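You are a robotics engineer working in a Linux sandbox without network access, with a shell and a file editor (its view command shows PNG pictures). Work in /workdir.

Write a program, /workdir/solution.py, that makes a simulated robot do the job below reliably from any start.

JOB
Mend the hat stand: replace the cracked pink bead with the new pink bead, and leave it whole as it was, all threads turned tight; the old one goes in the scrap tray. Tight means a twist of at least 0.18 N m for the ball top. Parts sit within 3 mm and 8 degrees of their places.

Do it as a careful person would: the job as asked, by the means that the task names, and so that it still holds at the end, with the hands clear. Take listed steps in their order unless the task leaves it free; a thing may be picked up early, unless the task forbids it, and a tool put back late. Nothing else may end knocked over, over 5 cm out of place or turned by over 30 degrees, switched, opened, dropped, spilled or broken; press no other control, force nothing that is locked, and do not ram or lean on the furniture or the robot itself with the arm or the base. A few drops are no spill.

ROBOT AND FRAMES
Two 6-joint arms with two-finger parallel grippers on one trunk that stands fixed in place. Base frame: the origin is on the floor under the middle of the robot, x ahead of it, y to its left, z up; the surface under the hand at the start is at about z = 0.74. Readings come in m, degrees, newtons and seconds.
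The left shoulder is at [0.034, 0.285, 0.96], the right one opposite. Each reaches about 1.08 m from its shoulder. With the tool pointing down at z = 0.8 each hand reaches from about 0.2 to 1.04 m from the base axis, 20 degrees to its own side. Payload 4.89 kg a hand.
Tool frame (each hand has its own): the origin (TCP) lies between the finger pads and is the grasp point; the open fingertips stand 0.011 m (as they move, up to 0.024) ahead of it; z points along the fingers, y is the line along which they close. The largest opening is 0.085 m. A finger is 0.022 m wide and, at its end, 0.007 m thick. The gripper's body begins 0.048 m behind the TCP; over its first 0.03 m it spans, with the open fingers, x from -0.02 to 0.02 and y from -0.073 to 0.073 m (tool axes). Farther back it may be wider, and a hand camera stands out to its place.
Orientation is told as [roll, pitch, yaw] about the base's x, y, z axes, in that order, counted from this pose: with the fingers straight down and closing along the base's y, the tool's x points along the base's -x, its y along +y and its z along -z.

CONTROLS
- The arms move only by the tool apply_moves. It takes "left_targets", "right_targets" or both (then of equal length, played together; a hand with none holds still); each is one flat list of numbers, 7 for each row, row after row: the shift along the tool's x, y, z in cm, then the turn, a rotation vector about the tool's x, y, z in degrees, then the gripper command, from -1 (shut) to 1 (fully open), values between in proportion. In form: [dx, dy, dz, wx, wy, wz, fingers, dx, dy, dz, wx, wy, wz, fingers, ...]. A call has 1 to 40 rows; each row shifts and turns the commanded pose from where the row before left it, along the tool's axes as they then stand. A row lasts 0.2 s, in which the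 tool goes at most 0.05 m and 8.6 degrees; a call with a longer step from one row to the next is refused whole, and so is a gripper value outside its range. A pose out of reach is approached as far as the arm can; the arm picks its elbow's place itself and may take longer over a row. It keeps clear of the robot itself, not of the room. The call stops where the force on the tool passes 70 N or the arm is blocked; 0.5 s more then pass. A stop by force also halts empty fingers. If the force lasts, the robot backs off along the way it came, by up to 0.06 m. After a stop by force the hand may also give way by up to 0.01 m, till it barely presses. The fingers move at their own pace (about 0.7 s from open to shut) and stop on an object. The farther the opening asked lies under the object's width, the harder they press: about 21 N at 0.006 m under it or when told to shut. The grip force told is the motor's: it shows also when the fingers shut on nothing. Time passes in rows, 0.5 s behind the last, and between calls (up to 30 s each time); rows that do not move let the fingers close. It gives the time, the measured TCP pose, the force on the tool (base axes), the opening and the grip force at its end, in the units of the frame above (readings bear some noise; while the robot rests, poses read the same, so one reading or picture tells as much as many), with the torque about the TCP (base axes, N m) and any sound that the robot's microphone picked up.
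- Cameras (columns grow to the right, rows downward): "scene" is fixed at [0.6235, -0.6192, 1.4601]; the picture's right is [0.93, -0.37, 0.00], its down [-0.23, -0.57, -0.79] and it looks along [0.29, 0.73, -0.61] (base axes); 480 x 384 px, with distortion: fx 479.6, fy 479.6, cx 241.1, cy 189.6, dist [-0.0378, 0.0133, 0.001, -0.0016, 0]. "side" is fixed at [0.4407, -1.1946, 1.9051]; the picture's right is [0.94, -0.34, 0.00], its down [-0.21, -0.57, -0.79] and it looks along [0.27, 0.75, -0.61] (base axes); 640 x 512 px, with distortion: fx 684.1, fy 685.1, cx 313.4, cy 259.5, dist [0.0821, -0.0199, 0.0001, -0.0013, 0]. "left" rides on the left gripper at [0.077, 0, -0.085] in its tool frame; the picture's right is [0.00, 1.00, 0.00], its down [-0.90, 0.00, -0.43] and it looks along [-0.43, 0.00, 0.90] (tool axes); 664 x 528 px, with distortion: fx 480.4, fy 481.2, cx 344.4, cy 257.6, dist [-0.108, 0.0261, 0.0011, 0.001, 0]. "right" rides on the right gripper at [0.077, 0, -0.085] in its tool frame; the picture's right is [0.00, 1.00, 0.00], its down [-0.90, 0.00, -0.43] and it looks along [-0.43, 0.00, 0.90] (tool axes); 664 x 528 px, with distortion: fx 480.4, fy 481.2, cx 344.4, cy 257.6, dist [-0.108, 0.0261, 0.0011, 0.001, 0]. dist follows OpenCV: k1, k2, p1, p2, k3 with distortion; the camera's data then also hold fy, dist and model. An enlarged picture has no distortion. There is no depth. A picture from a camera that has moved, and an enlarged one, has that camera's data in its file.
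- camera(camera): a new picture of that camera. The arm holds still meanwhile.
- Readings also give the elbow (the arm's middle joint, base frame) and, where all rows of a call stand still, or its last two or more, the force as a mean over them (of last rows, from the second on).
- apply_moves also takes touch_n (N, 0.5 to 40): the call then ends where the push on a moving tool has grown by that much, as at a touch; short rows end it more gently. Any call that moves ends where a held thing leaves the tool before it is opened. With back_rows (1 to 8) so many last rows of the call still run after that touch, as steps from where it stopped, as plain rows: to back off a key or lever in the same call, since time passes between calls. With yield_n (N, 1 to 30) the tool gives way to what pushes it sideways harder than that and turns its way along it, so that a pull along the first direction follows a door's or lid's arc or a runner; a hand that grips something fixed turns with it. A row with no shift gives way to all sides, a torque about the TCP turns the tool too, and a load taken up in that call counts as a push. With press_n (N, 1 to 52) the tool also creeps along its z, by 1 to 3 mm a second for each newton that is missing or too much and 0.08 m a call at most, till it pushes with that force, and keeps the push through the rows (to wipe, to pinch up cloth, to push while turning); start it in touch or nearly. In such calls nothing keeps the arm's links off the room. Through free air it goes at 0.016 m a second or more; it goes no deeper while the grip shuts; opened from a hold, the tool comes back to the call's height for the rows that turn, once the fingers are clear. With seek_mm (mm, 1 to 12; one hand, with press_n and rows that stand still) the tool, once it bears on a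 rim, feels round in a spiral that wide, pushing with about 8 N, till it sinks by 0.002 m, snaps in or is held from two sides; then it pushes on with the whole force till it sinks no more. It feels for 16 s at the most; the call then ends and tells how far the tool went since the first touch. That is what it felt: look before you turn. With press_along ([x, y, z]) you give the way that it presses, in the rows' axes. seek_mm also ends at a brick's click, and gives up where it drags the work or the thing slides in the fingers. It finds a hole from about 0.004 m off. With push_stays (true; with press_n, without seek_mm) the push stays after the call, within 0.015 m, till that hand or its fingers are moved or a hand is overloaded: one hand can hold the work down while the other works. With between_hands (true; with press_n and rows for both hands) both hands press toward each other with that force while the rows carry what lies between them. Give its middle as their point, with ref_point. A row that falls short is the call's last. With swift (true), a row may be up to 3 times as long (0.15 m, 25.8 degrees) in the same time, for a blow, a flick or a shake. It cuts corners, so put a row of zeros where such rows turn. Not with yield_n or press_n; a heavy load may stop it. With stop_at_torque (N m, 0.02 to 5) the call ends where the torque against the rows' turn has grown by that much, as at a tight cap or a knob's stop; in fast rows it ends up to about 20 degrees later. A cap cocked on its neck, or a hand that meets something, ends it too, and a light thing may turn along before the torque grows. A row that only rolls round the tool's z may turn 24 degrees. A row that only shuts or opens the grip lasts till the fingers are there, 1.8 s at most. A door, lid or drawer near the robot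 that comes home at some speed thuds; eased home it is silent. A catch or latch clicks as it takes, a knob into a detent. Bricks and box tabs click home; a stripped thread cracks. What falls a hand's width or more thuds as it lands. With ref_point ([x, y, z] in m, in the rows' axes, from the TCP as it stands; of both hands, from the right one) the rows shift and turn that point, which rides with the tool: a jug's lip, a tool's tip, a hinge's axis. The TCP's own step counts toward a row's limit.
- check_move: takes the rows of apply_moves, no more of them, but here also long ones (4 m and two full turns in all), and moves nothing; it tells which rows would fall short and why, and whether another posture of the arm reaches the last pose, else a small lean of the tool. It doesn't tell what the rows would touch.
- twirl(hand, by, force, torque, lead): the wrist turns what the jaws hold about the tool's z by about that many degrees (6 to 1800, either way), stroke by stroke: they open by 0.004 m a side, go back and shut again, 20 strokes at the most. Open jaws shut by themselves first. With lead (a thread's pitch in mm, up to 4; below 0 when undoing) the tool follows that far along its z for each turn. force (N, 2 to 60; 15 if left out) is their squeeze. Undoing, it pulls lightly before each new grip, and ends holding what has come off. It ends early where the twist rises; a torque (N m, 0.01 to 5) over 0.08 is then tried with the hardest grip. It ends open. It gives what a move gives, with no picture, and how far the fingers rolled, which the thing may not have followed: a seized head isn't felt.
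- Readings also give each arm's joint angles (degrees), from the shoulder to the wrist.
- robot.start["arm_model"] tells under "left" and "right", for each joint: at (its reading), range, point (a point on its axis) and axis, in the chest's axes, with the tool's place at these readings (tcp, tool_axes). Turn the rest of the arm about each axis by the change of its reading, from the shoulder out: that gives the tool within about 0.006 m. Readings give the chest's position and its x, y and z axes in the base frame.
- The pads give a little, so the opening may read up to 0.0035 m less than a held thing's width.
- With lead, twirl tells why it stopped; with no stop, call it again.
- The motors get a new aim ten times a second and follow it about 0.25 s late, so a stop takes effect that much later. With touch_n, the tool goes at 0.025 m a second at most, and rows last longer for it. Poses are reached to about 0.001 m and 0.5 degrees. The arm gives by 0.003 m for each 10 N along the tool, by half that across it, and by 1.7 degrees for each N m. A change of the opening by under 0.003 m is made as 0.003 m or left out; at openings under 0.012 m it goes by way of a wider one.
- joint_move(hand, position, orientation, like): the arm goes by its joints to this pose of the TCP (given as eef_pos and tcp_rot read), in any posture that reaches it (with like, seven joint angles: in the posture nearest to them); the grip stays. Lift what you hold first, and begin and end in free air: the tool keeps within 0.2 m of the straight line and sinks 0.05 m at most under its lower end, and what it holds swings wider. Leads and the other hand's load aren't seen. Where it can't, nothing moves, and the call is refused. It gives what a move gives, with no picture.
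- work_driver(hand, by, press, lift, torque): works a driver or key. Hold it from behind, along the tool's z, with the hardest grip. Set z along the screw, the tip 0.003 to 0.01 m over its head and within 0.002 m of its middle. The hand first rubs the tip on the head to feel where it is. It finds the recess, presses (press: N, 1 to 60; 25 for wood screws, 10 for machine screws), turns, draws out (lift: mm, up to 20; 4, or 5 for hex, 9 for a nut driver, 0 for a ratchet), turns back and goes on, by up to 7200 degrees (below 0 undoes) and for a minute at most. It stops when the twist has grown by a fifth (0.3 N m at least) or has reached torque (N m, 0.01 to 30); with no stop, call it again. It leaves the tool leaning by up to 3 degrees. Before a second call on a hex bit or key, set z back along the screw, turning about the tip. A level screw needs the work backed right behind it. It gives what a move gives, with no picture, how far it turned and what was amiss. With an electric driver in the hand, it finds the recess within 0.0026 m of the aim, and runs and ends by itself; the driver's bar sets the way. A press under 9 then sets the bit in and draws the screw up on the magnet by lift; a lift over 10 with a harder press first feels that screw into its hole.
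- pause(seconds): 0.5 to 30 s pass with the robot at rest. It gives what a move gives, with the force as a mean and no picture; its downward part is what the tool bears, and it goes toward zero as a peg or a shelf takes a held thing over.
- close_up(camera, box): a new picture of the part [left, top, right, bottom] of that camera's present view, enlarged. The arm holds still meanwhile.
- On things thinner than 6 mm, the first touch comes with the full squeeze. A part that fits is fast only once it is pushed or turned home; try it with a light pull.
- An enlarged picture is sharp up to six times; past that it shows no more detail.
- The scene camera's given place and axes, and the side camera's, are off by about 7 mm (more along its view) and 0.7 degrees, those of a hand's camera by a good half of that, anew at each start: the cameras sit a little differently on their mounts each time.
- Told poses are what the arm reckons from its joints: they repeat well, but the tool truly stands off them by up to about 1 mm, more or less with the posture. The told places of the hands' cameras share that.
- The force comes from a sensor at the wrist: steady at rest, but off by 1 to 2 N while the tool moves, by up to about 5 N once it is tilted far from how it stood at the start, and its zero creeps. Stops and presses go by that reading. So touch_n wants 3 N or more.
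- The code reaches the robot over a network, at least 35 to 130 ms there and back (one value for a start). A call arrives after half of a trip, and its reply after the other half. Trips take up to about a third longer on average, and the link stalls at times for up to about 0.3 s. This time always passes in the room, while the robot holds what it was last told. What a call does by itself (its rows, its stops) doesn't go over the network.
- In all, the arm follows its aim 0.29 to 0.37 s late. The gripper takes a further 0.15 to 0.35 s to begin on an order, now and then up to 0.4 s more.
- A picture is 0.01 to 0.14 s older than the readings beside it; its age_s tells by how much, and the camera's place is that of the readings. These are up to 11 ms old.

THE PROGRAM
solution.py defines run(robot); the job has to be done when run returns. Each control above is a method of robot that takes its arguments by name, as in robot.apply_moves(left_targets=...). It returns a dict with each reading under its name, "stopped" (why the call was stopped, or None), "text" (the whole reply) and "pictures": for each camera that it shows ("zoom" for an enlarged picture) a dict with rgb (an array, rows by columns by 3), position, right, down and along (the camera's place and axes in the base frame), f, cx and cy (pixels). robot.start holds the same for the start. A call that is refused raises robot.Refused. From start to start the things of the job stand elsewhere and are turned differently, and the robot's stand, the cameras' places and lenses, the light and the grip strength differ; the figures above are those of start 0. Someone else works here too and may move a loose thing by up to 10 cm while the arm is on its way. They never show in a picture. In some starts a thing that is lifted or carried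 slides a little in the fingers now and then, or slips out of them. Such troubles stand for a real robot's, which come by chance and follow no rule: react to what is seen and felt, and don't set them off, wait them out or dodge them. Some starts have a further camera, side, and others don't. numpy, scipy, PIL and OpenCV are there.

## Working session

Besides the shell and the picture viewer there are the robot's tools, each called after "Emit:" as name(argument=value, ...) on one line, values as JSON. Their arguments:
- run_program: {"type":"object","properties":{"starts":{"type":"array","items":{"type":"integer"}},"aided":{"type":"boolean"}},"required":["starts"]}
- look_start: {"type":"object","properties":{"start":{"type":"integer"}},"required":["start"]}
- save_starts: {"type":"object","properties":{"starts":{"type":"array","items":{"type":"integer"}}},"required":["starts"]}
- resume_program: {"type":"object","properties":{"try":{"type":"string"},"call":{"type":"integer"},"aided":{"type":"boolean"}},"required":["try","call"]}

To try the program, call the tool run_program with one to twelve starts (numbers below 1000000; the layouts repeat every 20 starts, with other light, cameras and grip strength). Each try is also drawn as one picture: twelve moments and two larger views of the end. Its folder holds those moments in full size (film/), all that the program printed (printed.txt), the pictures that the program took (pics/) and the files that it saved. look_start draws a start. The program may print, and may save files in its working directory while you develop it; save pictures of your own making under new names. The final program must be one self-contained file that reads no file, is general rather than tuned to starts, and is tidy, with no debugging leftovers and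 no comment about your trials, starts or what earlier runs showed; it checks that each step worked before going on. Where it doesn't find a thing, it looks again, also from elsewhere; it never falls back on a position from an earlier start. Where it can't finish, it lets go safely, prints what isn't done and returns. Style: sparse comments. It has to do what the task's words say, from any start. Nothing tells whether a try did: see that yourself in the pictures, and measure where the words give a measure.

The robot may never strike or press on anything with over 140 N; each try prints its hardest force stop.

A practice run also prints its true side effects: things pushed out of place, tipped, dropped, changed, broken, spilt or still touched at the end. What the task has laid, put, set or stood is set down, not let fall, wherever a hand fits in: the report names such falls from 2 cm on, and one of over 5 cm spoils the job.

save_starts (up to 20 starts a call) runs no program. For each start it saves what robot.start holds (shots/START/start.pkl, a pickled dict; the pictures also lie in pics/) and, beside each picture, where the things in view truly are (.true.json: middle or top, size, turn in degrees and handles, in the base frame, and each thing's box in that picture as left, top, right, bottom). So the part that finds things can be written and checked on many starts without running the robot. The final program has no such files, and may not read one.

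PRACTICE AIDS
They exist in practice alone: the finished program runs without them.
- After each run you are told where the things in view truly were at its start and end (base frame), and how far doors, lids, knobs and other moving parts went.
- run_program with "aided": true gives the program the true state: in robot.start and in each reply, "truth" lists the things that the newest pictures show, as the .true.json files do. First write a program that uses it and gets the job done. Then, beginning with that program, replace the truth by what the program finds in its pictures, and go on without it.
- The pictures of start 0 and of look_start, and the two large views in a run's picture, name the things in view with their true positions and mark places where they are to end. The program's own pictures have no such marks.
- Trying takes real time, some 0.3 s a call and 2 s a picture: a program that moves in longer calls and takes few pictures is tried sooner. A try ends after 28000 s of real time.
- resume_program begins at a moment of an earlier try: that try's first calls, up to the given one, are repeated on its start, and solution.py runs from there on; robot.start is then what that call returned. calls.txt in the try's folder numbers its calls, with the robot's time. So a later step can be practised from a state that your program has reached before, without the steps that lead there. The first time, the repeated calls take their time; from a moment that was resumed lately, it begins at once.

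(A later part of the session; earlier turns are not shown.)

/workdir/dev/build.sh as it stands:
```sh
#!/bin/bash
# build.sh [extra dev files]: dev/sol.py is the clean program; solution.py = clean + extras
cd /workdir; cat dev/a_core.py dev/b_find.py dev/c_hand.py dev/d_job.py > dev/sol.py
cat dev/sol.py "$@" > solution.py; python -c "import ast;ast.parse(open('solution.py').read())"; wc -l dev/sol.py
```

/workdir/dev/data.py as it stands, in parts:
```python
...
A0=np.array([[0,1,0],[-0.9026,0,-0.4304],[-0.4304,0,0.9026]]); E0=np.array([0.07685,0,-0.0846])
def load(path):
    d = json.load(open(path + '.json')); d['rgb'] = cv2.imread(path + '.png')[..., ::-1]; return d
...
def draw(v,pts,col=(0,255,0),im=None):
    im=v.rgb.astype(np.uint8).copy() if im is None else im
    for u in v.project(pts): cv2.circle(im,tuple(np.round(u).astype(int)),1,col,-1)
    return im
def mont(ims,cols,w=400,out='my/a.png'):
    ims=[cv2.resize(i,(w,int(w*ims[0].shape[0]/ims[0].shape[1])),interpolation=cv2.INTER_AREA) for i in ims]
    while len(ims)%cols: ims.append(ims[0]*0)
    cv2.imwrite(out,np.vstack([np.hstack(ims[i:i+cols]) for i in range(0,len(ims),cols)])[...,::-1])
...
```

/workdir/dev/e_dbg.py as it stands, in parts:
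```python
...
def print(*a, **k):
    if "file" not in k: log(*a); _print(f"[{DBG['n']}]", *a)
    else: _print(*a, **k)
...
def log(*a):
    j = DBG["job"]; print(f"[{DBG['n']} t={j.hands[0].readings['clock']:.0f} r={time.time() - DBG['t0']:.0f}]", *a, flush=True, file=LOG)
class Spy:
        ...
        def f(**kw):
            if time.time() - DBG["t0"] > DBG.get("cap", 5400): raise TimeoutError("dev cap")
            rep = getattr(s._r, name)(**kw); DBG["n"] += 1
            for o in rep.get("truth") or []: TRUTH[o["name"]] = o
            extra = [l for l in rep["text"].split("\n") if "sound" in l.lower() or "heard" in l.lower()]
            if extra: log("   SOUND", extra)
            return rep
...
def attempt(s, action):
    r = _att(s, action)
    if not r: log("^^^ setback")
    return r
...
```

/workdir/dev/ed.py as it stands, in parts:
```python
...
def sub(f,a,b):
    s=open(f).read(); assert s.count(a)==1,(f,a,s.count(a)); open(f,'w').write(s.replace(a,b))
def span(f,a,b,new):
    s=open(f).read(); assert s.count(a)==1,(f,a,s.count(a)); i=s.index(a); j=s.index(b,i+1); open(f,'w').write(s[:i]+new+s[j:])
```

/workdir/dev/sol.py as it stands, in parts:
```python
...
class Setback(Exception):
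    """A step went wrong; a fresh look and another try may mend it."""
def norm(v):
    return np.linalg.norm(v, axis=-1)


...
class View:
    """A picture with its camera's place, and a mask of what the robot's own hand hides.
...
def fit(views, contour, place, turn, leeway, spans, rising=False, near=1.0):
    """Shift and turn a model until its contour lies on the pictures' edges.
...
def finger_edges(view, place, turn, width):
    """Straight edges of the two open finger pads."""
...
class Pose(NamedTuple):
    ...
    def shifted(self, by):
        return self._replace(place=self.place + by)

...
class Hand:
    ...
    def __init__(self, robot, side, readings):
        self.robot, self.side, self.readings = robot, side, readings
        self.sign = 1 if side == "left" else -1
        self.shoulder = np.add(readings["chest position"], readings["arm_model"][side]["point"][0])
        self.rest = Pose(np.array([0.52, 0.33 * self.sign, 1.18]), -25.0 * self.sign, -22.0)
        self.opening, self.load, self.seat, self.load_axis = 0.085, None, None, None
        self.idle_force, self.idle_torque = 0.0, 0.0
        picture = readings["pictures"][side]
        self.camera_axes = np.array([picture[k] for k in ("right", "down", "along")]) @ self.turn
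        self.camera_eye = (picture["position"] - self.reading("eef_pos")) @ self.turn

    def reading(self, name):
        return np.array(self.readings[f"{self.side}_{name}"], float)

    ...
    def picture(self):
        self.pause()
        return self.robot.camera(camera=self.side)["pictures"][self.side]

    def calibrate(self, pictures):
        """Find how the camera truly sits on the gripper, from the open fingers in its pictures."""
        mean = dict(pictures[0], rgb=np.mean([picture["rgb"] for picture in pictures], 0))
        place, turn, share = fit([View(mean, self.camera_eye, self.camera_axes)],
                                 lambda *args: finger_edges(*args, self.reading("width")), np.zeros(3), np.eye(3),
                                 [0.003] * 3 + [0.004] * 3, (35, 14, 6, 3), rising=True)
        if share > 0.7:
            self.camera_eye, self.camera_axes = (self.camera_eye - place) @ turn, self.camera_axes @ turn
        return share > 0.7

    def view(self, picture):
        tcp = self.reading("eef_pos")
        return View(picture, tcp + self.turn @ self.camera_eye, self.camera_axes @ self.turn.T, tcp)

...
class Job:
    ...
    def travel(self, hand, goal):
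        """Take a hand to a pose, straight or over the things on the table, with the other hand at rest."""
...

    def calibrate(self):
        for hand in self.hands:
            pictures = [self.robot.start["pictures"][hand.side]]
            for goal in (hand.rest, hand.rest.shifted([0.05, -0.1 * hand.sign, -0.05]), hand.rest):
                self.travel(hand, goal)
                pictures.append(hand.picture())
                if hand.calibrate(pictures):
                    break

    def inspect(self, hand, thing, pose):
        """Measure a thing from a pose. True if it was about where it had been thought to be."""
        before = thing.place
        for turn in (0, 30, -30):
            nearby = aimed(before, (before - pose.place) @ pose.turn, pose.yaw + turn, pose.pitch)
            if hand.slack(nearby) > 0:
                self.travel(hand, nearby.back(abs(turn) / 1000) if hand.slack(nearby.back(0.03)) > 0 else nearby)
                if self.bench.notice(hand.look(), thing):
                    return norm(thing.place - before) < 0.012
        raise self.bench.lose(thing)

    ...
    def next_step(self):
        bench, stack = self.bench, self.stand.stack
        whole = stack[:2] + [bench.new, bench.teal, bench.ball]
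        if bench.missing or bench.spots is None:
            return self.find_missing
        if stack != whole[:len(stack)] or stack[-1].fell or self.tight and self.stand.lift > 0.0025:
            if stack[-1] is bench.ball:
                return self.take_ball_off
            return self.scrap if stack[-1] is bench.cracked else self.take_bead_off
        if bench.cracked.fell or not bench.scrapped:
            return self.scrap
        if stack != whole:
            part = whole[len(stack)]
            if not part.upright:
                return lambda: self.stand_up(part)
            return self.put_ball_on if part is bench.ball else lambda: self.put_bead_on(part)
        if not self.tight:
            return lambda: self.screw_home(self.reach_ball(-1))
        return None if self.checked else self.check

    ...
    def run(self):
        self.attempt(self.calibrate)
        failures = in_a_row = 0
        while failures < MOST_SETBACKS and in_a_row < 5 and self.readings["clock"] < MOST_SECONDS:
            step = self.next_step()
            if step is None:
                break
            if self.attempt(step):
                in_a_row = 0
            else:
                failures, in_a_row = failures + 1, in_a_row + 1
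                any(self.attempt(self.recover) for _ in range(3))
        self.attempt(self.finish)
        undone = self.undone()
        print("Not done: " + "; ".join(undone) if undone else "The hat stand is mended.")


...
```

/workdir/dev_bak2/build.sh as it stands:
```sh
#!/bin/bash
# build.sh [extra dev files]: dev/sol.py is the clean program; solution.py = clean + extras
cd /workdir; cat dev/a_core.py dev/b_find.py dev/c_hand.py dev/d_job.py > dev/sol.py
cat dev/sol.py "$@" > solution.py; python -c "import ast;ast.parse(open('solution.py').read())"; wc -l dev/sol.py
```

```bash
cd /workdir && cat dev/data.py dev/ed.py dev/e_dbg.py dev/f_drop.py dev/t_fing.py dev/t_f3.py dev/pics.py; ls runs | tail -30; ls shots
```

```text
import sys,glob,json,pickle,time; sys.path.insert(0,'dev')
from sol import *
np.set_printoptions(precision=2,suppress=True,linewidth=200)
A0=np.array([[0,1,0],[-0.9026,0,-0.4304],[-0.4304,0,0.9026]]); E0=np.array([0.07685,0,-0.0846])
def load(path):
    d = json.load(open(path + '.json')); d['rgb'] = cv2.imread(path + '.png')[..., ::-1]; return d
def mount(pics,w=0.0851):
    pic=dict(pics[0],rgb=np.mean([p['rgb'] for p in pics],0)); v=View(pic,E0,A0)
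    p,T,s=fit([v],lambda v,p,T:finger_edges(v,p,T,w),np.zeros(3),np.eye(3),[0.003]*3+[0.004]*3,(35,14,6,3),True)
    return (E0-p)@T,A0@T,s
def hview(pic,p,R,m): return View(pic,p+R@m[0],m[1]@R.T)
def pose_of(pic):
    R=np.array([pic[k] for k in ('right','down','along')]).T@A0; return np.array(pic['position'])-R@E0,R
def getview(run,n,side):
    fs=sorted(glob.glob(f'{run}/pics/*_{side}.png'))[:2]; m=mount([load(f[:-4]) for f in fs])
    pic=load(f'{run}/pics/{n:03d}_{side}'); return hview(pic,*pose_of(pic),m)
def draw(v,pts,col=(0,255,0),im=None):
    im=v.rgb.astype(np.uint8).copy() if im is None else im
    for u in v.project(pts): cv2.circle(im,tuple(np.round(u).astype(int)),1,col,-1)
    return im
def mont(ims,cols,w=400,out='my/a.png'):
    ims=[cv2.resize(i,(w,int(w*ims[0].shape[0]/ims[0].shape[1])),interpolation=cv2.INTER_AREA) for i in ims]
    while len(ims)%cols: ims.append(ims[0]*0)
    cv2.imwrite(out,np.vstack([np.hstack(ims[i:i+cols]) for i in range(0,len(ims),cols)])[...,::-1])
import re,os
def logof(run): return open(run+('/log.txt' if os.path.exists(run+'/log.txt') else '/printed.txt')).read()
def dumps(run):
    txt=logof(run); E={m[0]:np.array(m[1].split(),float)/1000 for m in re.findall(r'calib (\w+) True \[([^\]]*)\]',txt)}
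    for d in pickle.load(open(run+'/dump.pkl','rb')):
        rgb=cv2.imdecode(d['jpg'],1); w=d['view']
        v=View(dict(rgb=rgb,f=w['focal'][0],fy=w['focal'][1],cx=w['middle'][0],cy=w['middle'][1],dist=w['dist']),w['eye'],w['axes'],w.get('tcp'))
        v.rgb=rgb.astype(np.float32); v.tone=np.log(v.rgb+10); v.red,v.blue=(v.tone[...,k]-v.tone[...,1] for k in (0,2))
        v.open=np.unpackbits(d['open'])[:rgb.shape[0]*rgb.shape[1]].reshape(rgb.shape[:2]).astype(np.float32)
        b=Bench(); allp={p.name:p for p in b.stand.stack+b.loose}; b.stand.stack=[allp[n] for n in d['stack']]; b.loose=[allp[n] for n in d['things'] if n in allp]
        for t in b.things: t.place,t.axis,t.lost=d['things'][t.name]
        b.level,b.level_known,b.stand.lift=d['level'],d['level_known'],d['lift']
        d['R']=v.axes.T@A0; d['E']=E
        yield d,v,b
A,B,C,D,E='dev/a_core.py','dev/b_find.py','dev/c_hand.py','dev/d_job.py','dev/e_dbg.py'
def sub(f,a,b):
    s=open(f).read(); assert s.count(a)==1,(f,a,s.count(a)); open(f,'w').write(s.replace(a,b))
def span(f,a,b,new):
    s=open(f).read(); assert s.count(a)==1,(f,a,s.count(a)); i=s.index(a); j=s.index(b,i+1); open(f,'w').write(s[:i]+new+s[j:])


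# ---- dev only
import time, traceback, functools
np.set_printoptions(precision=1, suppress=True, linewidth=220)
TRUTH, DBG = {}, dict(n=0, t0=time.time(), job=None)
NAMES = {"new pink bead": "pink bead", "hat stand": "hat stand foot"}
LOG = open("log.txt", "w")
_print = print
def print(*a, **k):
    if "file" not in k: log(*a); _print(f"[{DBG['n']}]", *a)
    else: _print(*a, **k)
def terr(name, place):
    t = TRUTH.get(NAMES.get(name, name))
    if not t or place is None: return ""
    return f" err{(np.array(place) - t['centre'])[:3 if 'stand' not in name and 'tray' not in name else 2] * 1000} tilt{t['tilt']}"
def log(*a):
    j = DBG["job"]; print(f"[{DBG['n']} t={j.hands[0].readings['clock']:.0f} r={time.time() - DBG['t0']:.0f}]", *a, flush=True, file=LOG)
class Spy:
    def __init__(s, robot): s._r = robot; s.start = robot.start; s.Refused = robot.Refused
    def __getattr__(s, name):
        def f(**kw):
            if time.time() - DBG["t0"] > DBG.get("cap", 5400): raise TimeoutError("dev cap")
            rep = getattr(s._r, name)(**kw); DBG["n"] += 1
            for o in rep.get("truth") or []: TRUTH[o["name"]] = o
            extra = [l for l in rep["text"].split("\n") if "sound" in l.lower() or "heard" in l.lower()]
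            if extra: log("   SOUND", extra)
            return rep
        return f
def wrapm(cls, name, before=None, after=None):
    f = getattr(cls, name)
    @functools.wraps(f)
    def g(s, *a, **k):
        if before: before(s, *a, **k)
        r = f(s, *a, **k)
        if after: after(s, r, *a, **k)
        return r
    setattr(cls, name, g)
def ps(p): return f"{p.place * 1000} y{p.yaw:.0f} p{p.pitch:.0f}"
for n in ("find_missing", "take_ball_off", "take_bead_off", "scrap", "stand_up", "put_bead_on", "put_ball_on", "screw_home", "check", "recover", "finish", "examine", "park"):
    wrapm(Job, n, before=lambda s, *a, n=n, **k: log("==", n, *[getattr(x, "name", "") for x in a]))
wrapm(Job, "plan_grip", after=lambda s, r, part, *a: log("  plan", part.name, r[0].side, ps(r[1])))
wrapm(Job, "set_down", before=lambda s, hand, floor, *a, **k: log("  set_down at", floor * 1000))
wrapm(Bench, "put", after=lambda s, r, thing, found: log("  put", thing.name, found.place * 1000, f"s{found.share:.2f} ax{np.round(found.axis, 2).tolist()}", terr(thing.name, found.place)))
def _spot(s, r, view, part, place, axis):
    log("    spot", part.name, r and f"tool{(r.place - s.reading('eef_pos')) @ s.turn * 1000} at{r.place * 1000} s{r.share:.2f} tilt{part.tilt(r.axis):.1f}" + terr(part.name, r.place), f"w{s.reading('width')} F{s.reading('force')}")
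wrapm(Hand, "spot", after=_spot)
wrapm(Hand, "calibrate", after=lambda s, r, *a: log("calib", s.side, r, s.camera_eye * 1000))
wrapm(Hand, "let_go", before=lambda s: log("  let_go", s.held * 1000, "F", s.reading("force")))
wrapm(Turner, "centre", after=lambda s, r: log("  centre", s.hand.side, s.pitch, s.sweep, s.stand.seat(s.ball) * 1000, "bias", s.bias * 1000, terr("ball top", s.stand.seat(s.ball))))
def yaws(): return [TRUTH.get(n, {}).get("yaw") for n in ("ball top", "hat stand foot")]
wrapm(Turner, "stroke", after=lambda s, r, angle, rate, **k: log(f"  stroke {angle:.0f}@{rate} stop={r} yaw{s.hand.pose.yaw - s.azimuth:.0f} lift{s.stand.lift * 1000:.2f} push{s.hand.push:.1f} T{s.hand.torque:.2f} F{s.hand.reading('force')}", yaws()))
wrapm(Turner, "comes_off", after=lambda s, r: log("  comes_off", r, f"{s.hand.push:.1f}"))
wrapm(Turner, "tighten", after=lambda s, r: (log("  tighten", r, f"T{s.hand.torque:.2f}"), DBG.update(T=round(s.hand.torque, 2))))
_fh = find_hole
def find_hole(view, middle):
    r = _fh(view, middle)
    if r is not None: log("  HOLE", np.round(r, 2).tolist(), "tilt", degrees_of(-r[2]))
    return r
_att = Job.attempt
def attempt(s, action):
    r = _att(s, action)
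    if not r: log("^^^ setback")
    return r
Job.attempt = attempt
import pickle, copy
DUMP = []
def _dump(s, view, wanted=None):
    if len(DUMP) < 120:
        DUMP.append(dict(n=DBG["n"], jpg=cv2.imencode(".png", np.clip(view.rgb, 0, 255).astype(np.uint8))[1], view={k: getattr(view, k) for k in ("tcp", "eye", "axes", "focal", "middle", "dist")}, open=np.packbits(view.open > 0),
                         wanted=wanted and wanted.name, level=s.level, level_known=s.level_known, lift=s.stand.lift, stack=[p.name for p in s.stand.stack], things={t.name: (t.place, t.axis, t.lost) for t in s.things}, truth=copy.deepcopy(TRUTH)))
wrapm(Bench, "notice", before=_dump, after=lambda s, r, view, wanted=None: wanted and not r and log("  NOT SEEN", wanted.name))
wrapm(Bench, "seek", before=_dump)
def run(robot):
    job = DBG["job"] = Job(Spy(robot))
    try: job.run()
    except Exception: traceback.print_exc(file=__import__("sys").stdout)
    print("end", round(job.readings["clock"]), "tight T", DBG.get("T")); pickle.dump(DUMP, open("dump.pkl", "wb"))

_mv = Hand.move
def move(s, *route, **k):
    if s.load and len(route) > 1: log("  route", *[ps(p) for p in [s.pose, *route]])
    return _mv(s, *route, **k)
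Hand.move = move

# ---- dev only: injected drops
PLAN = {}
_call = Hand.call
def call(s, name, **kw):
    job = DBG["job"]
    if not PLAN:
        rng = np.random.default_rng(int(job.robot.start["pictures"]["scene"]["rgb"].astype(int).sum()))
        names = rng.choice(["ball top", "teal bead", "cracked pink bead", "new pink bead"], DROPS, replace=False, p=WEIGHTS)
        PLAN.update({str(n): int(rng.integers(1, 2 if "cracked" in n else 3)) for n in names}); log("PLAN", PLAN)
    key = f"{s.side}_targets"
    if s.load and key in kw and len(kw) == 1 and len(kw[key]) >= 70 and s.load.name in PLAN and (norm((s.held - job.stand.place)[:2]) > 0.02 or s.held[2] > job.stand.tip[2] + s.load.half + 0.015):
        PLAN[s.load.name] -= 1
        if PLAN[s.load.name] == 0:
            rows = np.array(kw[key]).reshape(-1, 7); k = int(np.random.default_rng(DBG['n']).integers(1, max(2, len(rows) - 3))); g = rows[0, 6]
            rows = rows[:k + 3]; rows[k:, 6] = (s.load.opening - 0.006) / 0.0425 - 1
            s.readings.update(s.robot.apply_moves(**{key: rows.ravel().tolist()})); print("DROP", s.load.name, s.held * 1000)
            kw = {key: [0.0] * 6 + [float(g)]}
    return _call(s, name, **kw)
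Hand.call = call
DROPS, WEIGHTS = 2, [0.35, 0.2, 0.25, 0.2]
import sys; sys.path.insert(0,'dev')
from v0 import *
def edges(q):
    xf,xn,zt,yi,yo=q
    E=[((xf,yi,0.004),(xf,yi,-0.022),10),((-0.006,yi,zt),(0.006,yi,zt),8),((xn,0.0445,zt),(xn,0.0485,zt),5),((xn,yo,0.0075),(xn,yo,0.0025),4)]
    P=[];T=[];I=[]
    for s in (1,-1):
        for k,(a,b,n) in enumerate(E):
            a=np.array(a)*[1,s,1]; b=np.array(b)*[1,s,1]
            P+=list(np.linspace(a,b,n)); T+=[unit(b-a)]*n; I+=[k]*n
    return np.array(P),np.array(T),np.array(I)
Q=np.array([-0.011,0.011,0.011,0.0425,0.05])
res=[];ims=[];N=[]
for s in range(20):
    d=pickle.load(open(f'shots/{s}/start.pkl','rb'))
    for h in ('left','right'):
        r,p,y=d[h+'_tcp_rot']; R=orient(y,p,r); t=np.array(d[h+'_eef_pos']); pic=d['pictures'][h]
        N.append([*(R.T@(pic['position']-t)),*(R.T@pic['along'])])
        P,T,I=edges(Q); W=P@R.T+t
        v=View(pic); g=cv2.GaussianBlur(np.sqrt(v.rgb.mean(2)),(0,0),0.6)
        uv=v.project(W); tg=unit(v.project(W+1e-4*T@R.T)-uv); n=tg[:,::-1]*[1,-1]
        cen=v.project(np.array([[0,0.046*np.sign(p[1]),-0.005] for p in P])@R.T+t)
        n*=np.sign(((uv-cen)*n).sum(1))[:,None]
        m=np.zeros(6)
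        for span in (35,14,6,3):
            uv=View(pic,m).project(W); e,pw=find_edges(g,uv,n,span,1)
            f=lambda m:np.r_[((View(pic,m).project(W)-e)*n).sum(1),m[:3]/0.01,m[3:]/[0.001,0.001,0.01]]
            o=least_squares(f,m,loss='cauchy',f_scale=span/6,x_scale=0.001); m=o.x
        r=o.fun[:len(W)]
        res.append([*(m[:3]*1000),*np.degrees(m[3:]),*[np.median(r[I==k]) for k in range(4)],np.mean(abs(r)<1)])
        print(s,h,np.round(res[-1],2),d[h+'_width'])
        im=pic['rgb'].copy()
        for u in View(pic,m).project(W): cv2.circle(im,tuple(np.round(u).astype(int)),1,(0,255,0),-1)
        ims.append(im[310:])
res=np.array(res); print(res.mean(0).round(2),res.std(0).round(2)); print(np.mean(N,0),np.std(N,0))
cv2.imwrite('my/a.png',np.vstack([np.hstack(ims[i*2:i*2+2]) for i in range(4)])[...,::-1])
import sys,glob; sys.path.insert(0,'dev')
from v0 import *
np.set_printoptions(precision=2,suppress=True,linewidth=200)
ba=pickle.load(open('my/ba.pkl','rb'))
def toolpic(pic):
    pic=dict(pic); pic['position']=np.array([0.07685,0,-0.0846]); pic['right'],pic['down'],pic['along']=np.array([[0,1,0],[-0.9026,0,-0.4304],[-0.4304,0,0.9026]]); return pic
def edges(q,w):
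    xf,zt,zc,yo=q; yi=w/2
    E=[((xf,yi,0.002),(xf,yi,-0.02),12),((-0.005,yi,zt),(0.006,yi,zt),10),((0.0095,yi+0.001,zc),(0.0095,yi+0.005,zc),8),((0.011,yi+yo,0.006),(0.011,yi+yo,0.002),5)]
    P=[];T=[];I=[]
    for s in (1,-1):
        for k,(a,b,n) in enumerate(E):
            a=np.array(a)*[1,s,1]; b=np.array(b)*[1,s,1]
            P+=list(np.linspace(a,b,n)); T+=[unit(b-a)]*n; I+=[k]*n
    return np.array(P),np.array(T),np.array(I)
def meanimg(pics): return cv2.GaussianBlur(np.mean([p['rgb'].mean(2) for p in pics],0).astype(np.float32),(0,0),0.5)
def normals(v,P,T):
    uv=v.project(P); n=unit(v.project(P+1e-4*T)-uv)[:,::-1]*[1,-1]
    cen=v.project(np.array([[0,0.046*np.sign(p[1]),-0.005] for p in P]))
    return uv,n*np.sign(((uv-cen)*n).sum(1))[:,None]
Q=np.array([-0.011,0.0108,0.0095,0.0065]); D=[]
for f in ba:
    L=pickle.load(open(f,'rb')); D.append((f,toolpic(L[2]['pic']),[e['pic'] for e in L[2:]],L[2]['w']))
qs=[]
for f,pic,pics,w in D:
    v=View(pic,ba[f][:6]); g=meanimg(pics); q=Q.copy()
    for span in (8,4,3):
        P,T,I=edges(q,w); uv,n=normals(v,P,T); e,_=find_edges(g,uv,n,span,1)
        o=least_squares(lambda q:((v.project(edges(q,w)[0])-e)*n).sum(1),q,loss='soft_l1',x_scale=1e-3); q=o.x
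    print(f[9:16],w,q*1000,[round(float(np.median(o.fun[(I==k)&(np.sign(P[:,1])==s)])),1) for s in (1,-1) for k in range(4)]); qs.append(q)
Q=np.mean(qs,0); print(Q*1000)
def calib(pic,pics,w):
    g=meanimg(pics); m=np.zeros(6); P,T,I=edges(Q,w)
    for span in (35,14,6,3):
        uv,n=normals(View(pic,m),P,T); e,pw=find_edges(g,uv,n,span,1)
        f=lambda m:np.r_[((View(pic,m).project(P)-e)*n).sum(1),m[:3]/0.003,m[3:]/0.004]
        o=least_squares(f,m,loss='cauchy',f_scale=span/5,x_scale=0.001); m=o.x
    return m,o.fun[:len(P)]
for f,pic,pics,w in D:
  for ps in (pics,pics[2:3]):
    m,r=calib(pic,ps,w); a,b=View(pic,m),View(pic,ba[f][:6])
    err=lambda X:(a.eye+((X-b.eye)@b.axes.T)@a.axes-X)*1000
    print(f[9:16],m[:3]*1000,np.degrees(m[3:]),'err tcp',err(np.zeros(3)),'err 65',err(np.array([0,0,0.065])),'res',np.median(abs(r)).round(2))
from data import *
run=glob.glob('runs/'+sys.argv[1])[0]; lo,hi=map(int,sys.argv[2:4])
calls=[int(l.split()[0]) for l in open(run+'/calls.txt') if 'camera' in l]
fs=[f for f in sorted(glob.glob(run+'/pics/*.png')) if not f.split('/')[-1].startswith('000')]
print(len(calls),len(fs)); ims=[]
for c,f in zip(calls,fs):
    if lo<=c<=hi:
        im=cv2.imread(f)[...,::-1].copy(); cv2.putText(im,f"{c} {f.split('_')[-1][:-4]}",(5,40),0,1.2,(255,255,0),2); ims.append(im)
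mont(ims,5,300)
019_start100
020_start100
021_start100
022_start100
023_start103
024_start100
025_start100
026_start100
027_start100
028_start100
029_start100
030_start100
031_start100
032_start100
033_start120
033_start122
033_start123
033_start128
033_start131
033_start134
033_start136
033_start137
034_start124
034_start126
034_start130
034_start135
034_start151
034_start154
034_start156
034_start157
0
1
10
11
12
13
14
15
16
17
18
19
2
3
4
5
6
7
8
9
```

```bash
cd /workdir && cat > dev/t17.py <<'EOF'
from data import *
run='runs/034_start151'
fs=sorted(glob.glob(run+'/pics/*_left.png'))[:4]; print(fs)
ims=[]
pics=[load(f[:-4]) for f in fs]
for k in (1,2,3,4):
    pic=dict(pics[0],rgb=np.mean([p['rgb'] for p in pics[:k]],0)); v=View(pic,E0,A0)
    p,T,s=fit([v],lambda v,p,T:finger_edges(v,p,T,0.0851),np.zeros(3),np.eye(3),[0.003]*3+[0.004]*3,(35,14,6,3),True)
    print(k,p*1000,Rotation.from_matrix(T).as_rotvec(degrees=True),s, pics[0]['f'],pics[0]['cx'],pics[0]['cy'])
    im=draw(v,finger_edges(v,np.zeros(3),np.eye(3),0.0851)[0],(255,0,0)); im=draw(v,finger_edges(v,p,T,0.0851)[0],(0,255,0),im)
    ims.append(im[260:])
cv2.imwrite('my/a.png',np.vstack([np.hstack(ims[:2]),np.hstack(ims[2:])])[...,::-1])
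EOF
python dev/t17.py; grep -n calib runs/034_start151/log.txt; ls runs | wc -l
```

```text
['runs/034_start151/pics/000_left.png', 'runs/034_start151/pics/003_left.png', 'runs/034_start151/pics/007_left.png', 'runs/034_start151/pics/010_left.png']
1 [ 1.03  1.48 -0.85] [ 0.01  0.01 -0.03] 0.3 480.4 344.4 257.6
2 [ 2.76 -1.16 -6.11] [-0.01 -0.04  0.07] 0.38571428571428573 480.4 344.4 257.6
3 [ 3.99 -0.81 -7.65] [0.19 0.09 0.04] 0.5285714285714286 480.4 344.4 257.6
4 [ 4.18 -0.96 -7.93] [0.05 0.03 0.02] 0.43478260869565216 480.4 344.4 257.6
2:[3 t=3 r=3] calib left False [ 76.6   0.1 -84.5]
3:[6 t=6 r=5] calib left False [ 76.6   0.1 -84.5]
4:[9 t=9 r=8] calib left False [ 76.6   0.1 -84.5]
5:[12 t=12 r=11] calib right True [ 78.5  -0.5 -89.5]
110
```

View /workdir/my/a.png

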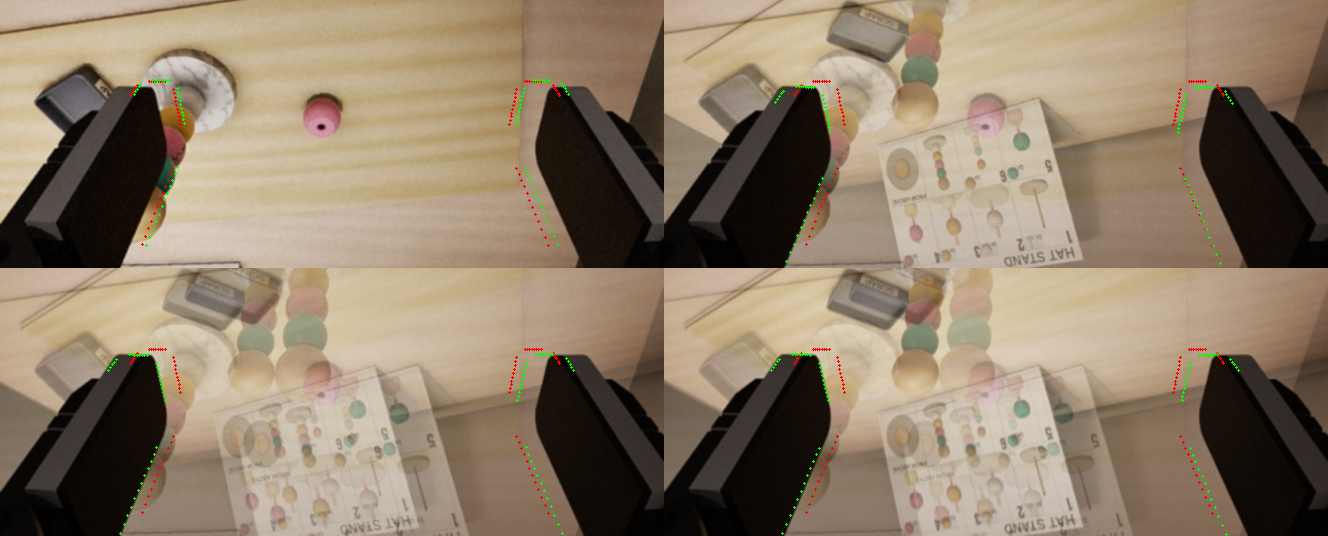

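```bash
cd /workdir && cat > dev/t18.py <<'EOF'
from data import *
sets={}
for run in sorted(glob.glob('runs/*'))+sorted(glob.glob('shots/*')):
    st=run.split('start')[-1].split('/')[-1]
    for side in ('left','right'):
        fs=sorted(glob.glob(f'{run}/pics/*_{side}.png'))[:2]
        if fs and fs[0].split('/')[-1].startswith('000') and len(fs)>len(sets.get((st,side),[])): sets[st,side]=fs
print(len(sets))
def cal(pics,starts,leeway,spans):
    pic=dict(pics[0],rgb=np.mean([p['rgb'] for p in pics],0)); v=View(pic,E0,A0)
    out=[fit([v],lambda v,p,T:finger_edges(v,p,T,0.0851),s,np.eye(3),leeway,spans,True) for s in starts]
    return out
R=[]
for key,fs in sets.items():
    pics=[load(f[:-4]) for f in fs]
    old=cal(pics,[np.zeros(3)],[0.003]*3+[0.004]*3,(35,14,6,3))[0]
    starts=[np.array(s)@A0 for s in itertools.product((0,-0.006,0.006),(0,-0.006,0.006),(0,-0.008,0.008,-0.016,0.016))]
    t=time.time(); out=cal(pics,starts,[0.003]*3+[0.004]*3,(35,14,6,3)); t=time.time()-t
    b=max(out,key=lambda o:o[2]); sh=np.array([o[2] for o in out])
    good=[o for o in out if o[2]>0.7]
    spread=np.ptp([o[0] for o in good],axis=0)*1000 if good else None
    R.append([*(A0@b[0]*1000),*Rotation.from_matrix(b[1]).as_rotvec(degrees=True),b[2]])
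    if old[2]<0.8 or norm(old[0]-b[0])>0.0005 or spread.max()>1.0 or b[2]<0.9: print(key,len(pics),'old',old[0]*1000,round(old[2],2),'new',b[0]*1000,round(b[2],2),'ngood',len(good),'spread',spread,round(t,2))
R=np.array(R); print(R.mean(0),R.std(0),R.min(0),R.max(0))
EOF
python dev/t18.py
```

```text
188
('0', 'left') 2 old [-1.06  0.57 -6.33] 0.35 new [  3.71  -2.37 -12.72] 0.97 ngood 9 spread [0.02 0.02 0.03] 0.25
('30', 'right') 2 old [2.02 2.92 3.72] 1.0 new [2.02 2.92 3.72] 1.0 ngood 13 spread [0.1  0.43 1.8 ] 0.26
('45', 'left') 2 old [-3.49 -1.39  2.92] 1.0 new [-3.49 -1.39  2.92] 1.0 ngood 19 spread [0.02 0.28 1.37] 0.26
('52', 'right') 2 old [ 2.25  1.56 -5.14] 1.0 new [ 2.25  1.56 -5.14] 1.0 ngood 16 spread [2.18 1.16 2.94] 0.27
('63', 'right') 2 old [-2.36 -0.76 -0.45] 1.0 new [-2.36 -0.76 -0.45] 1.0 ngood 22 spread [0.86 0.43 1.12] 0.27
('65', 'right') 2 old [ 5.15  1.35 -6.82] 1.0 new [ 5.15  1.35 -6.82] 1.0 ngood 17 spread [0.02 0.22 1.69] 0.27
('123', 'left') 2 old [ 4.58  0.96 -4.83] 0.86 new [ 4.6   0.96 -4.87] 0.87 ngood 15 spread [0.02 0.01 0.05] 0.26
('128', 'left') 2 old [-0.26  7.88 -1.99] 0.43 new [2.13 9.08 0.66] 1.0 ngood 9 spread [0.02 0.02 0.08] 0.26
('151', 'left') 2 old [ 2.76 -1.16 -6.11] 0.39 new [  7.65   1.33 -12.71] 1.0 ngood 10 spread [0.02 0.01 0.02] 0.25
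[ 0.06 -0.49 -0.95  0.02 -0.    0.01  1.  ] [2.42 2.38 4.71 0.15 0.08 0.17 0.01] [ -6.22  -5.67 -14.77  -0.39  -0.17  -0.48   0.87] [9.08 6.95 9.02 0.4  0.21 0.42 1.  ]
```

```bash
cd /workdir && cat > /tmp/e1.py <<'EOF'
import sys; sys.path.insert(0,'dev')
from ed import *
span(C,'''    def calibrate(self, pictures):''','''    def view(self, picture):''','''    def calibrate(self, pictures):
        """Find how the camera truly sits on the gripper, from the open fingers in its pictures."""
        mean = dict(pictures[0], rgb=np.mean([picture["rgb"] for picture in pictures], 0))
        view, across = View(mean, self.camera_eye, self.camera_axes), (0, -0.007, 0.007)
        fits = [fit([view], lambda *args: finger_edges(*args, self.reading("width")), shift @ view.axes, np.eye(3),
                    [0.003] * 3 + [0.004] * 3, (35, 14, 6, 3), rising=True)
                for shift in itertools.product(across, across, (0, -0.008, 0.008, -0.016, 0.016))]
        place, turn, share = max(fits, key=lambda result: result[2])
        self.calibrated = share > 0.8
        if self.calibrated:
            self.camera_eye, self.camera_axes = (self.camera_eye - place) @ turn, self.camera_axes @ turn

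''')
sub(C,'''        self.camera_eye = (picture["position"] - self.reading("eef_pos")) @ self.turn
''','''        self.camera_eye = (picture["position"] - self.reading("eef_pos")) @ self.turn
        self.calibrated = False
''')
span(D,'''    def calibrate(self):''','''    def inspect(self''','''    def calibrate(self, hand):
        pictures, hand.opening = [self.robot.start["pictures"][hand.side]], 0.085
        for goal in (hand.rest, hand.rest.shifted([0.05, -0.1 * hand.sign, -0.05]), hand.rest):
            self.travel(hand, goal)
            pictures.append(hand.picture())
            hand.calibrate(pictures)
            if hand.calibrated:
                return
        raise Setback(f"the {hand.side} camera does not show its fingers well")

''')
sub(D,'''        if bench.missing or bench.spots is None:
            return self.find_missing
''','''        for hand in self.hands:
            if not hand.calibrated:
                return lambda: self.calibrate(hand)
        if bench.missing or bench.spots is None:
            return self.find_missing
''')
sub(D,'''        self.attempt(self.calibrate)
''','')
sub(E,'''log("calib", s.side, r, s.camera_eye * 1000)''','''log("calib", s.side, s.calibrated, s.camera_eye * 1000)''')
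EOF
python /tmp/e1.py && dev/build.sh dev/e_dbg.py; grep -n "setback" -B14 runs/034_start135/log.txt | head -70
```

```text
1602 dev/sol.py
70-[206 t=322 r=452]     spot new pink bead tool[-0.8 -0.   7.7] at[823.5  98.6 786.6] s0.81 tilt1.0 err[-0.5 -0.4  0.6] tilt0 w0.0423 F[-0.8 -2.8  1.4]
71-[209 t=326 r=456]     spot new pink bead tool[-0.5 -0.   7.6] at[785.2  55.4 935.4] s0.75 tilt1.0 err[ 0.2 -0.6  1.4] tilt0 w0.0423 F[-0.1 -2.9  1.2]
72-[209 t=326 r=456]   put hat stand [807.3 -11.4 748.9] s0.90 ax[0.0, 0.0, 1.0]  err[-0.7 -0.4] tilt0
73-[209 t=326 r=457]   route [783.8  59.1 941.9] y109 p35 [791.4  60.7 961.4] y109 p35 [806.   -7.7 961.4] y109 p35
74-[212 t=330 r=461]     spot new pink bead tool[-0.5  0.   7.5] at[806.5 -11.6 955.6] s0.77 tilt0.4 err[-0.5 -0.6  1.6] tilt0 w0.0423 F[-0.6 -2.8  1.8]
75-[219 t=343 r=476]     spot new pink bead tool[-0.5  0.   7.5] at[807.8 -11.5 858.4] s0.73 tilt0.4 err[-0.2 -0.5  1.4] tilt0 w0.0423 F[-0.4 -3.4  2. ]
76-[219 t=343 r=476]   let_go [807.8 -11.5 858.4] F [-0.4 -3.4  2. ]
77-[224 t=348 r=482]   put hat stand [807.4 -11.4 749.1] s0.87 ax[0.0, 0.0, 1.0]  err[-0.6 -0.4] tilt0
78-[224 t=348 r=482] == put_bead_on teal bead
79-[224 t=348 r=483]   plan teal bead left [747.8 182.  775.7] y151 p35
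80-[227 t=352 r=486]   put teal bead [750.4 181.1 768.3] s0.96 ax[0.0, -0.0, 1.0]  err[-0.6  0.1  1.3] tilt0
81-[227 t=352 r=486]   plan teal bead left [747.1 182.9 775.4] y151 p35
82-[231 t=358 r=491]     spot teal bead None w0.0603 F[ 2.4 -3.   2.5]
83-[231 t=358 r=491] Setback: the teal bead is not between the fingers
84:[231 t=358 r=491] ^^^ setback
```

```bash
cd /workdir && grep -n "not between" -B14 -A3 runs/034_start154/log.txt | cut -c1-220 | head -70
```

```text
95-[254 t=388 r=487]     spot new pink bead tool[-0.5 -0.   7.4] at[849.5 452.7 787. ] s0.86 tilt0.8 err[ 0.5 -0.3  1. ] tilt1 w0.0449 F[0.6 1.1 2. ]
96-[254 t=388 r=488]   route [845.7 453.3 793.3] y172 p35 [845.7 453.3 847.7] y172 p35 [900.7 255.3 847.7] y108 p35 [860.4 187.2 940.8] y108 p35 [853.2 175.  940.8] y108 p35
97-[257 t=395 r=494]     spot new pink bead tool[-0.6  0.   7.7] at[853.9 171.1 934.2] s0.83 tilt0.4 err[-0.1  0.1  1.2] tilt0 w0.0449 F[ 0.4 -0.3 -0.6]
98-[257 t=395 r=494]   put hat stand [875.5 103.8 748.6] s0.94 ax[0.0, 0.0, 1.0]  err[-0.5 -0.2] tilt0
99-[257 t=395 r=494]   route [852.7 174.9 940.8] y107 p35 [859.7 176.  961.2] y108 p35 [874.3 107.5 961.2] y108 p35
100-[260 t=399 r=498]     spot new pink bead tool[-0.5  0.   7.7] at[875.6 103.5 954.5] s0.81 tilt0.6 err[-0.4 -0.5  1.5] tilt1 w0.0449 F[ 0.2 -0.2 -0.3]
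101-[267 t=412 r=514]     spot new pink bead tool[-0.5 -0.   7.4] at[875.2 104.3 858.1] s0.83 tilt0.4 err[0.2 0.3 1.1] tilt0 w0.0449 F[ 0.1 -0.1  0.3]
102-[267 t=412 r=514]   let_go [875.2 104.3 858.1] F [ 0.1 -0.1  0.3]
103-[272 t=417 r=518]   put hat stand [875.6 103.8 748.7] s0.88 ax[0.0, 0.0, 1.0]  err[-0.4 -0.2] tilt0
104-[272 t=417 r=520] == put_bead_on teal bead
105-[272 t=417 r=520]   plan teal bead left [895.9 245.6 774.8] y147 p35
106-[275 t=422 r=523]   put teal bead [899.3 243.8 767.7] s0.94 ax[-0.0, -0.0, 1.0]  err[0.3 0.8 0.7] tilt0
107-[275 t=422 r=524]   plan teal bead left [896.1 245.8 774.8] y147 p35
108-[279 t=428 r=528]     spot teal bead None w0.0604 F[0.2 0.6 1.5]
109:[279 t=428 r=528] Setback: the teal bead is not between the fingers
110-[279 t=428 r=528] ^^^ setback
111-[279 t=428 r=528] == recover
112-[282 t=434 r=531] == put_bead_on teal bead
```

```bash
cd /workdir && sed -n 84,96p runs/034_start135/log.txt | cut -c1-200; sed -n 110,122p runs/034_start154/log.txt | cut -c1-200; cat > dev/t19.py <<'EOF'
from data import *
ims=[]
for run,cs in (('runs/034_start135',(227,231)),('runs/034_start154',(275,279))):
    calls=[int(l.split()[0]) for l in open(run+'/calls.txt') if 'camera' in l]
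    fs=[f for f in sorted(glob.glob(run+'/pics/*.png')) if not f.split('/')[-1].startswith('000')]
    for c,f in zip(calls,fs):
        if c in cs: print(f); ims.append(cv2.imread(f)[...,::-1])
mont(ims,2,600)
EOF
python dev/t19.py
```

```text
[231 t=358 r=491] ^^^ setback
[231 t=358 r=491] == recover
[234 t=364 r=494] == put_bead_on teal bead
[234 t=364 r=495]   plan teal bead left [749.1 184.6 775.4] y111 p35
[237 t=368 r=498]   put teal bead [729.9 275.9 763.7] s0.82 ax[0.87, 0.14, -0.47]  err[-0.1  0.9 -3.3] tilt0
[237 t=368 r=498]   plan teal bead left [725.7 275.3 770.5] y9 p-25
[240 t=374 r=502]   put teal bead [729.5 274.2 767.4] s0.86 ax[-0.0, 0.0, 1.0]  err[-0.5 -0.8  0.4] tilt0
[240 t=374 r=503]   plan teal bead left [728.3 277.8 774.6] y109 p35
[243 t=380 r=506]   put teal bead [730.1 275.5 768.2] s0.93 ax[0.0, -0.0, 1.0]  err[0.1 0.5 1.2] tilt0
[243 t=380 r=507]   plan teal bead left [728.9 279.1 775.3] y109 p35
[247 t=386 r=511]     spot teal bead tool[-1.2  1.2  9.1] at[729.9 274.7 767.8] s0.94 tilt0.5 err[-0.1 -0.3  0.8] tilt0 w0.0603 F[-0.3 -3.1  2.1]
[254 t=393 r=518]     spot teal bead tool[-1.5  0.1  8.1] at[729.7 274.8 786.1] s0.84 tilt0.4 err[-0.3 -0.2  1.1] tilt0 w0.0435 F[-0.1 -3.1  1.2]
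[254 t=393 r=518]   route [728.7 278.1 793.6] y109 p35 [728.7 278.1 794.2] y109 p35 [777.8  98.2 819.2] y109 p35 [781.4  72.9 942.5] y109 p35 [783.3  58.9 942.5] y109 p35
[279 t=428 r=528] ^^^ setback
[279 t=428 r=528] == recover
[282 t=434 r=531] == put_bead_on teal bead
[282 t=434 r=532]   plan teal bead left [895.9 242.  774.8] y-153 p35
[286 t=448 r=540]   put teal bead [961.1 242.4 767.4] s0.82 ax[0.0, -0.0, 1.0]  err[-0.9 -0.6  0.4] tilt0
[286 t=448 r=540]   plan teal bead left [957.5 241.3 774.6] y-163 p35
[289 t=451 r=542]   put teal bead [961.5 242.7 767.7] s0.98 ax[-0.0, -0.0, 1.0]  err[-0.5 -0.3  0.7] tilt0
[289 t=451 r=543]   plan teal bead left [957.9 241.6 774.8] y-163 p35
[293 t=457 r=546]     spot teal bead tool[-0.4  0.1  8.1] at[962.2 242.6 767.9] s0.96 tilt0.7 err[ 0.2 -0.4  0.9] tilt0 w0.0604 F[0.2 1.3 3.4]
[301 t=465 r=554]     spot teal bead tool[-0.7  0.1  7.7] at[962.  243.4 786.9] s0.88 tilt0.7 err[0.  0.4 0.9] tilt0 w0.0444 F[0.6 1.1 2.1]
[301 t=465 r=558]   route [958.3 242.3 793.6] y-163 p35 [860.2 261.7 985.4] y-163 p35 [860.2 261.7 985.4] y-163 p0 [853.1 175.  985.4] y108 p0 [853.1 175.  985.4] y108 p35 [853.1 175.  941.3] y108 p35
[302 t=465 r=567]    SOUND ['heard: thud']
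[302 t=474 r=567] Setback: the teal bead slipped out of the fingers
runs/034_start135/pics/263_left.png
runs/034_start135/pics/267_left.png
runs/034_start154/pics/316_left.png
runs/034_start154/pics/321_left.png
```

View /workdir/my/a.png

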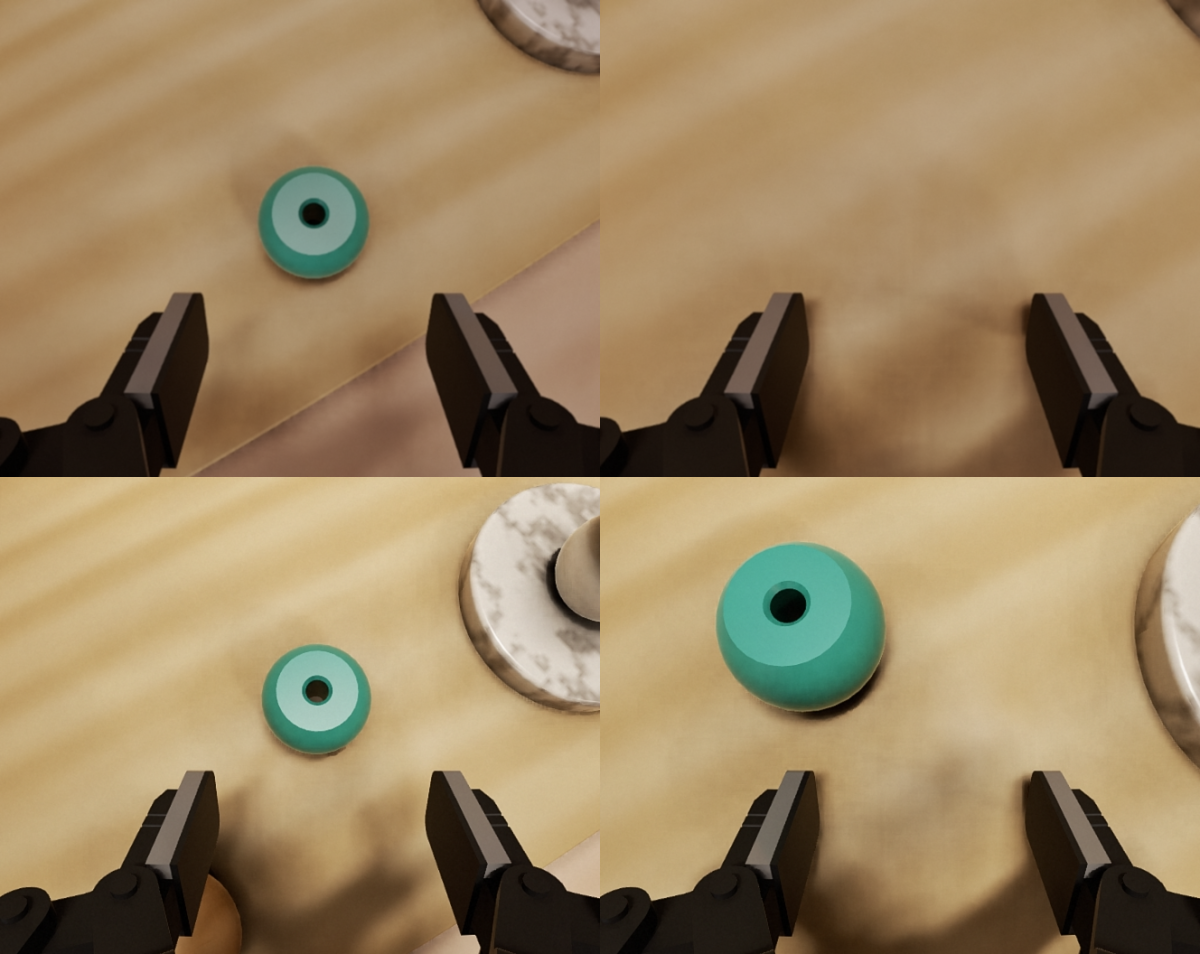

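```bash
cd /workdir && grep -n -E "==|Setback|DROP|SOUND|put scrap|does not take" runs/034_start126/log.txt | cut -c1-170
```

```text
4:[6 t=6 r=5] == find_missing
6:[9 t=8 r=11]   put scrap tray [824.5 -95.8 746.5] s0.88 ax[-0.11, 0.99, 0.0] 
8:[12 t=12 r=15] == take_ball_off
55:[265 t=402 r=583] == park 
61:[275 t=419 r=600] == take_bead_off
67:[290 t=440 r=619] == park 
70:[291 t=440 r=622]    SOUND ['heard: thud']
71:[291 t=442 r=622] Setback: the teal bead slipped out of the fingers
73:[291 t=442 r=622] == recover
74:[293 t=446 r=625] == find_missing
76:[296 t=453 r=630] == scrap
78:[299 t=458 r=634]   put scrap tray [ 817.1 -140.2  748.5] s0.98 ax[-0.07, 1.0, 0.0]  err[-2.9 -0.2] tilt0
89:[323 t=496 r=669] == put_bead_on new pink bead
96:[340 t=529 r=694] Setback: the new pink bead slipped out of the fingers
98:[340 t=529 r=694] == recover
99:[343 t=535 r=697] == find_missing
101:[346 t=541 r=700] == put_bead_on new pink bead
117:[381 t=594 r=753] == stand_up teal bead
118:[381 t=594 r=753] == examine teal bead
125:[397 t=628 r=774] == park  
127:[398 t=632 r=778] DROP teal bead [754.7  -5.  785.2]
128:[399 t=633 r=779] Setback: the teal bead slipped out of the fingers
130:[399 t=633 r=779] == recover
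131:[401 t=637 r=781] == find_missing
133:[404 t=644 r=786] == stand_up teal bead
134:[404 t=644 r=786] == examine teal bead
141:[423 t=680 r=809] == park  
146:[433 t=692 r=822] == put_bead_on teal bead
160:[467 t=746 r=881] == put_ball_on
167:[482 t=773 r=906] DROP ball top [848.4 -20.6 819.5]
168:[483 t=775 r=910] Setback: the ball top slipped out of the fingers
170:[483 t=775 r=910] == recover
171:[485 t=779 r=924] == find_missing
173:[489 t=787 r=932] == stand_up ball top
174:[489 t=787 r=932] == examine ball top
183:[507 t=821 r=964] == park  
188:[517 t=835 r=983] == stand_up ball top
189:[517 t=835 r=983] == examine ball top
196:[535 t=861 r=1014] == park  
201:[545 t=874 r=1032] == put_ball_on
229:[607 t=965 r=1150] Setback: the thread of the ball top does not take
231:[607 t=965 r=1150] == recover
234:[613 t=971 r=1168] == park 
240:[623 t=988 r=1187] == put_ball_on
255:[656 t=1034 r=1251] == screw_home 
301:[910 t=1431 r=1913] == check
303:[917 t=1442 r=1922]   put scrap tray [ 818.  -140.3  748.5] s0.98 ax[-0.09, 1.0, 0.0]  err[-2.  -0.3] tilt0
304:[917 t=1442 r=1922] == examine cracked pink bead
306:[920 t=1450 r=1928] == finish
```

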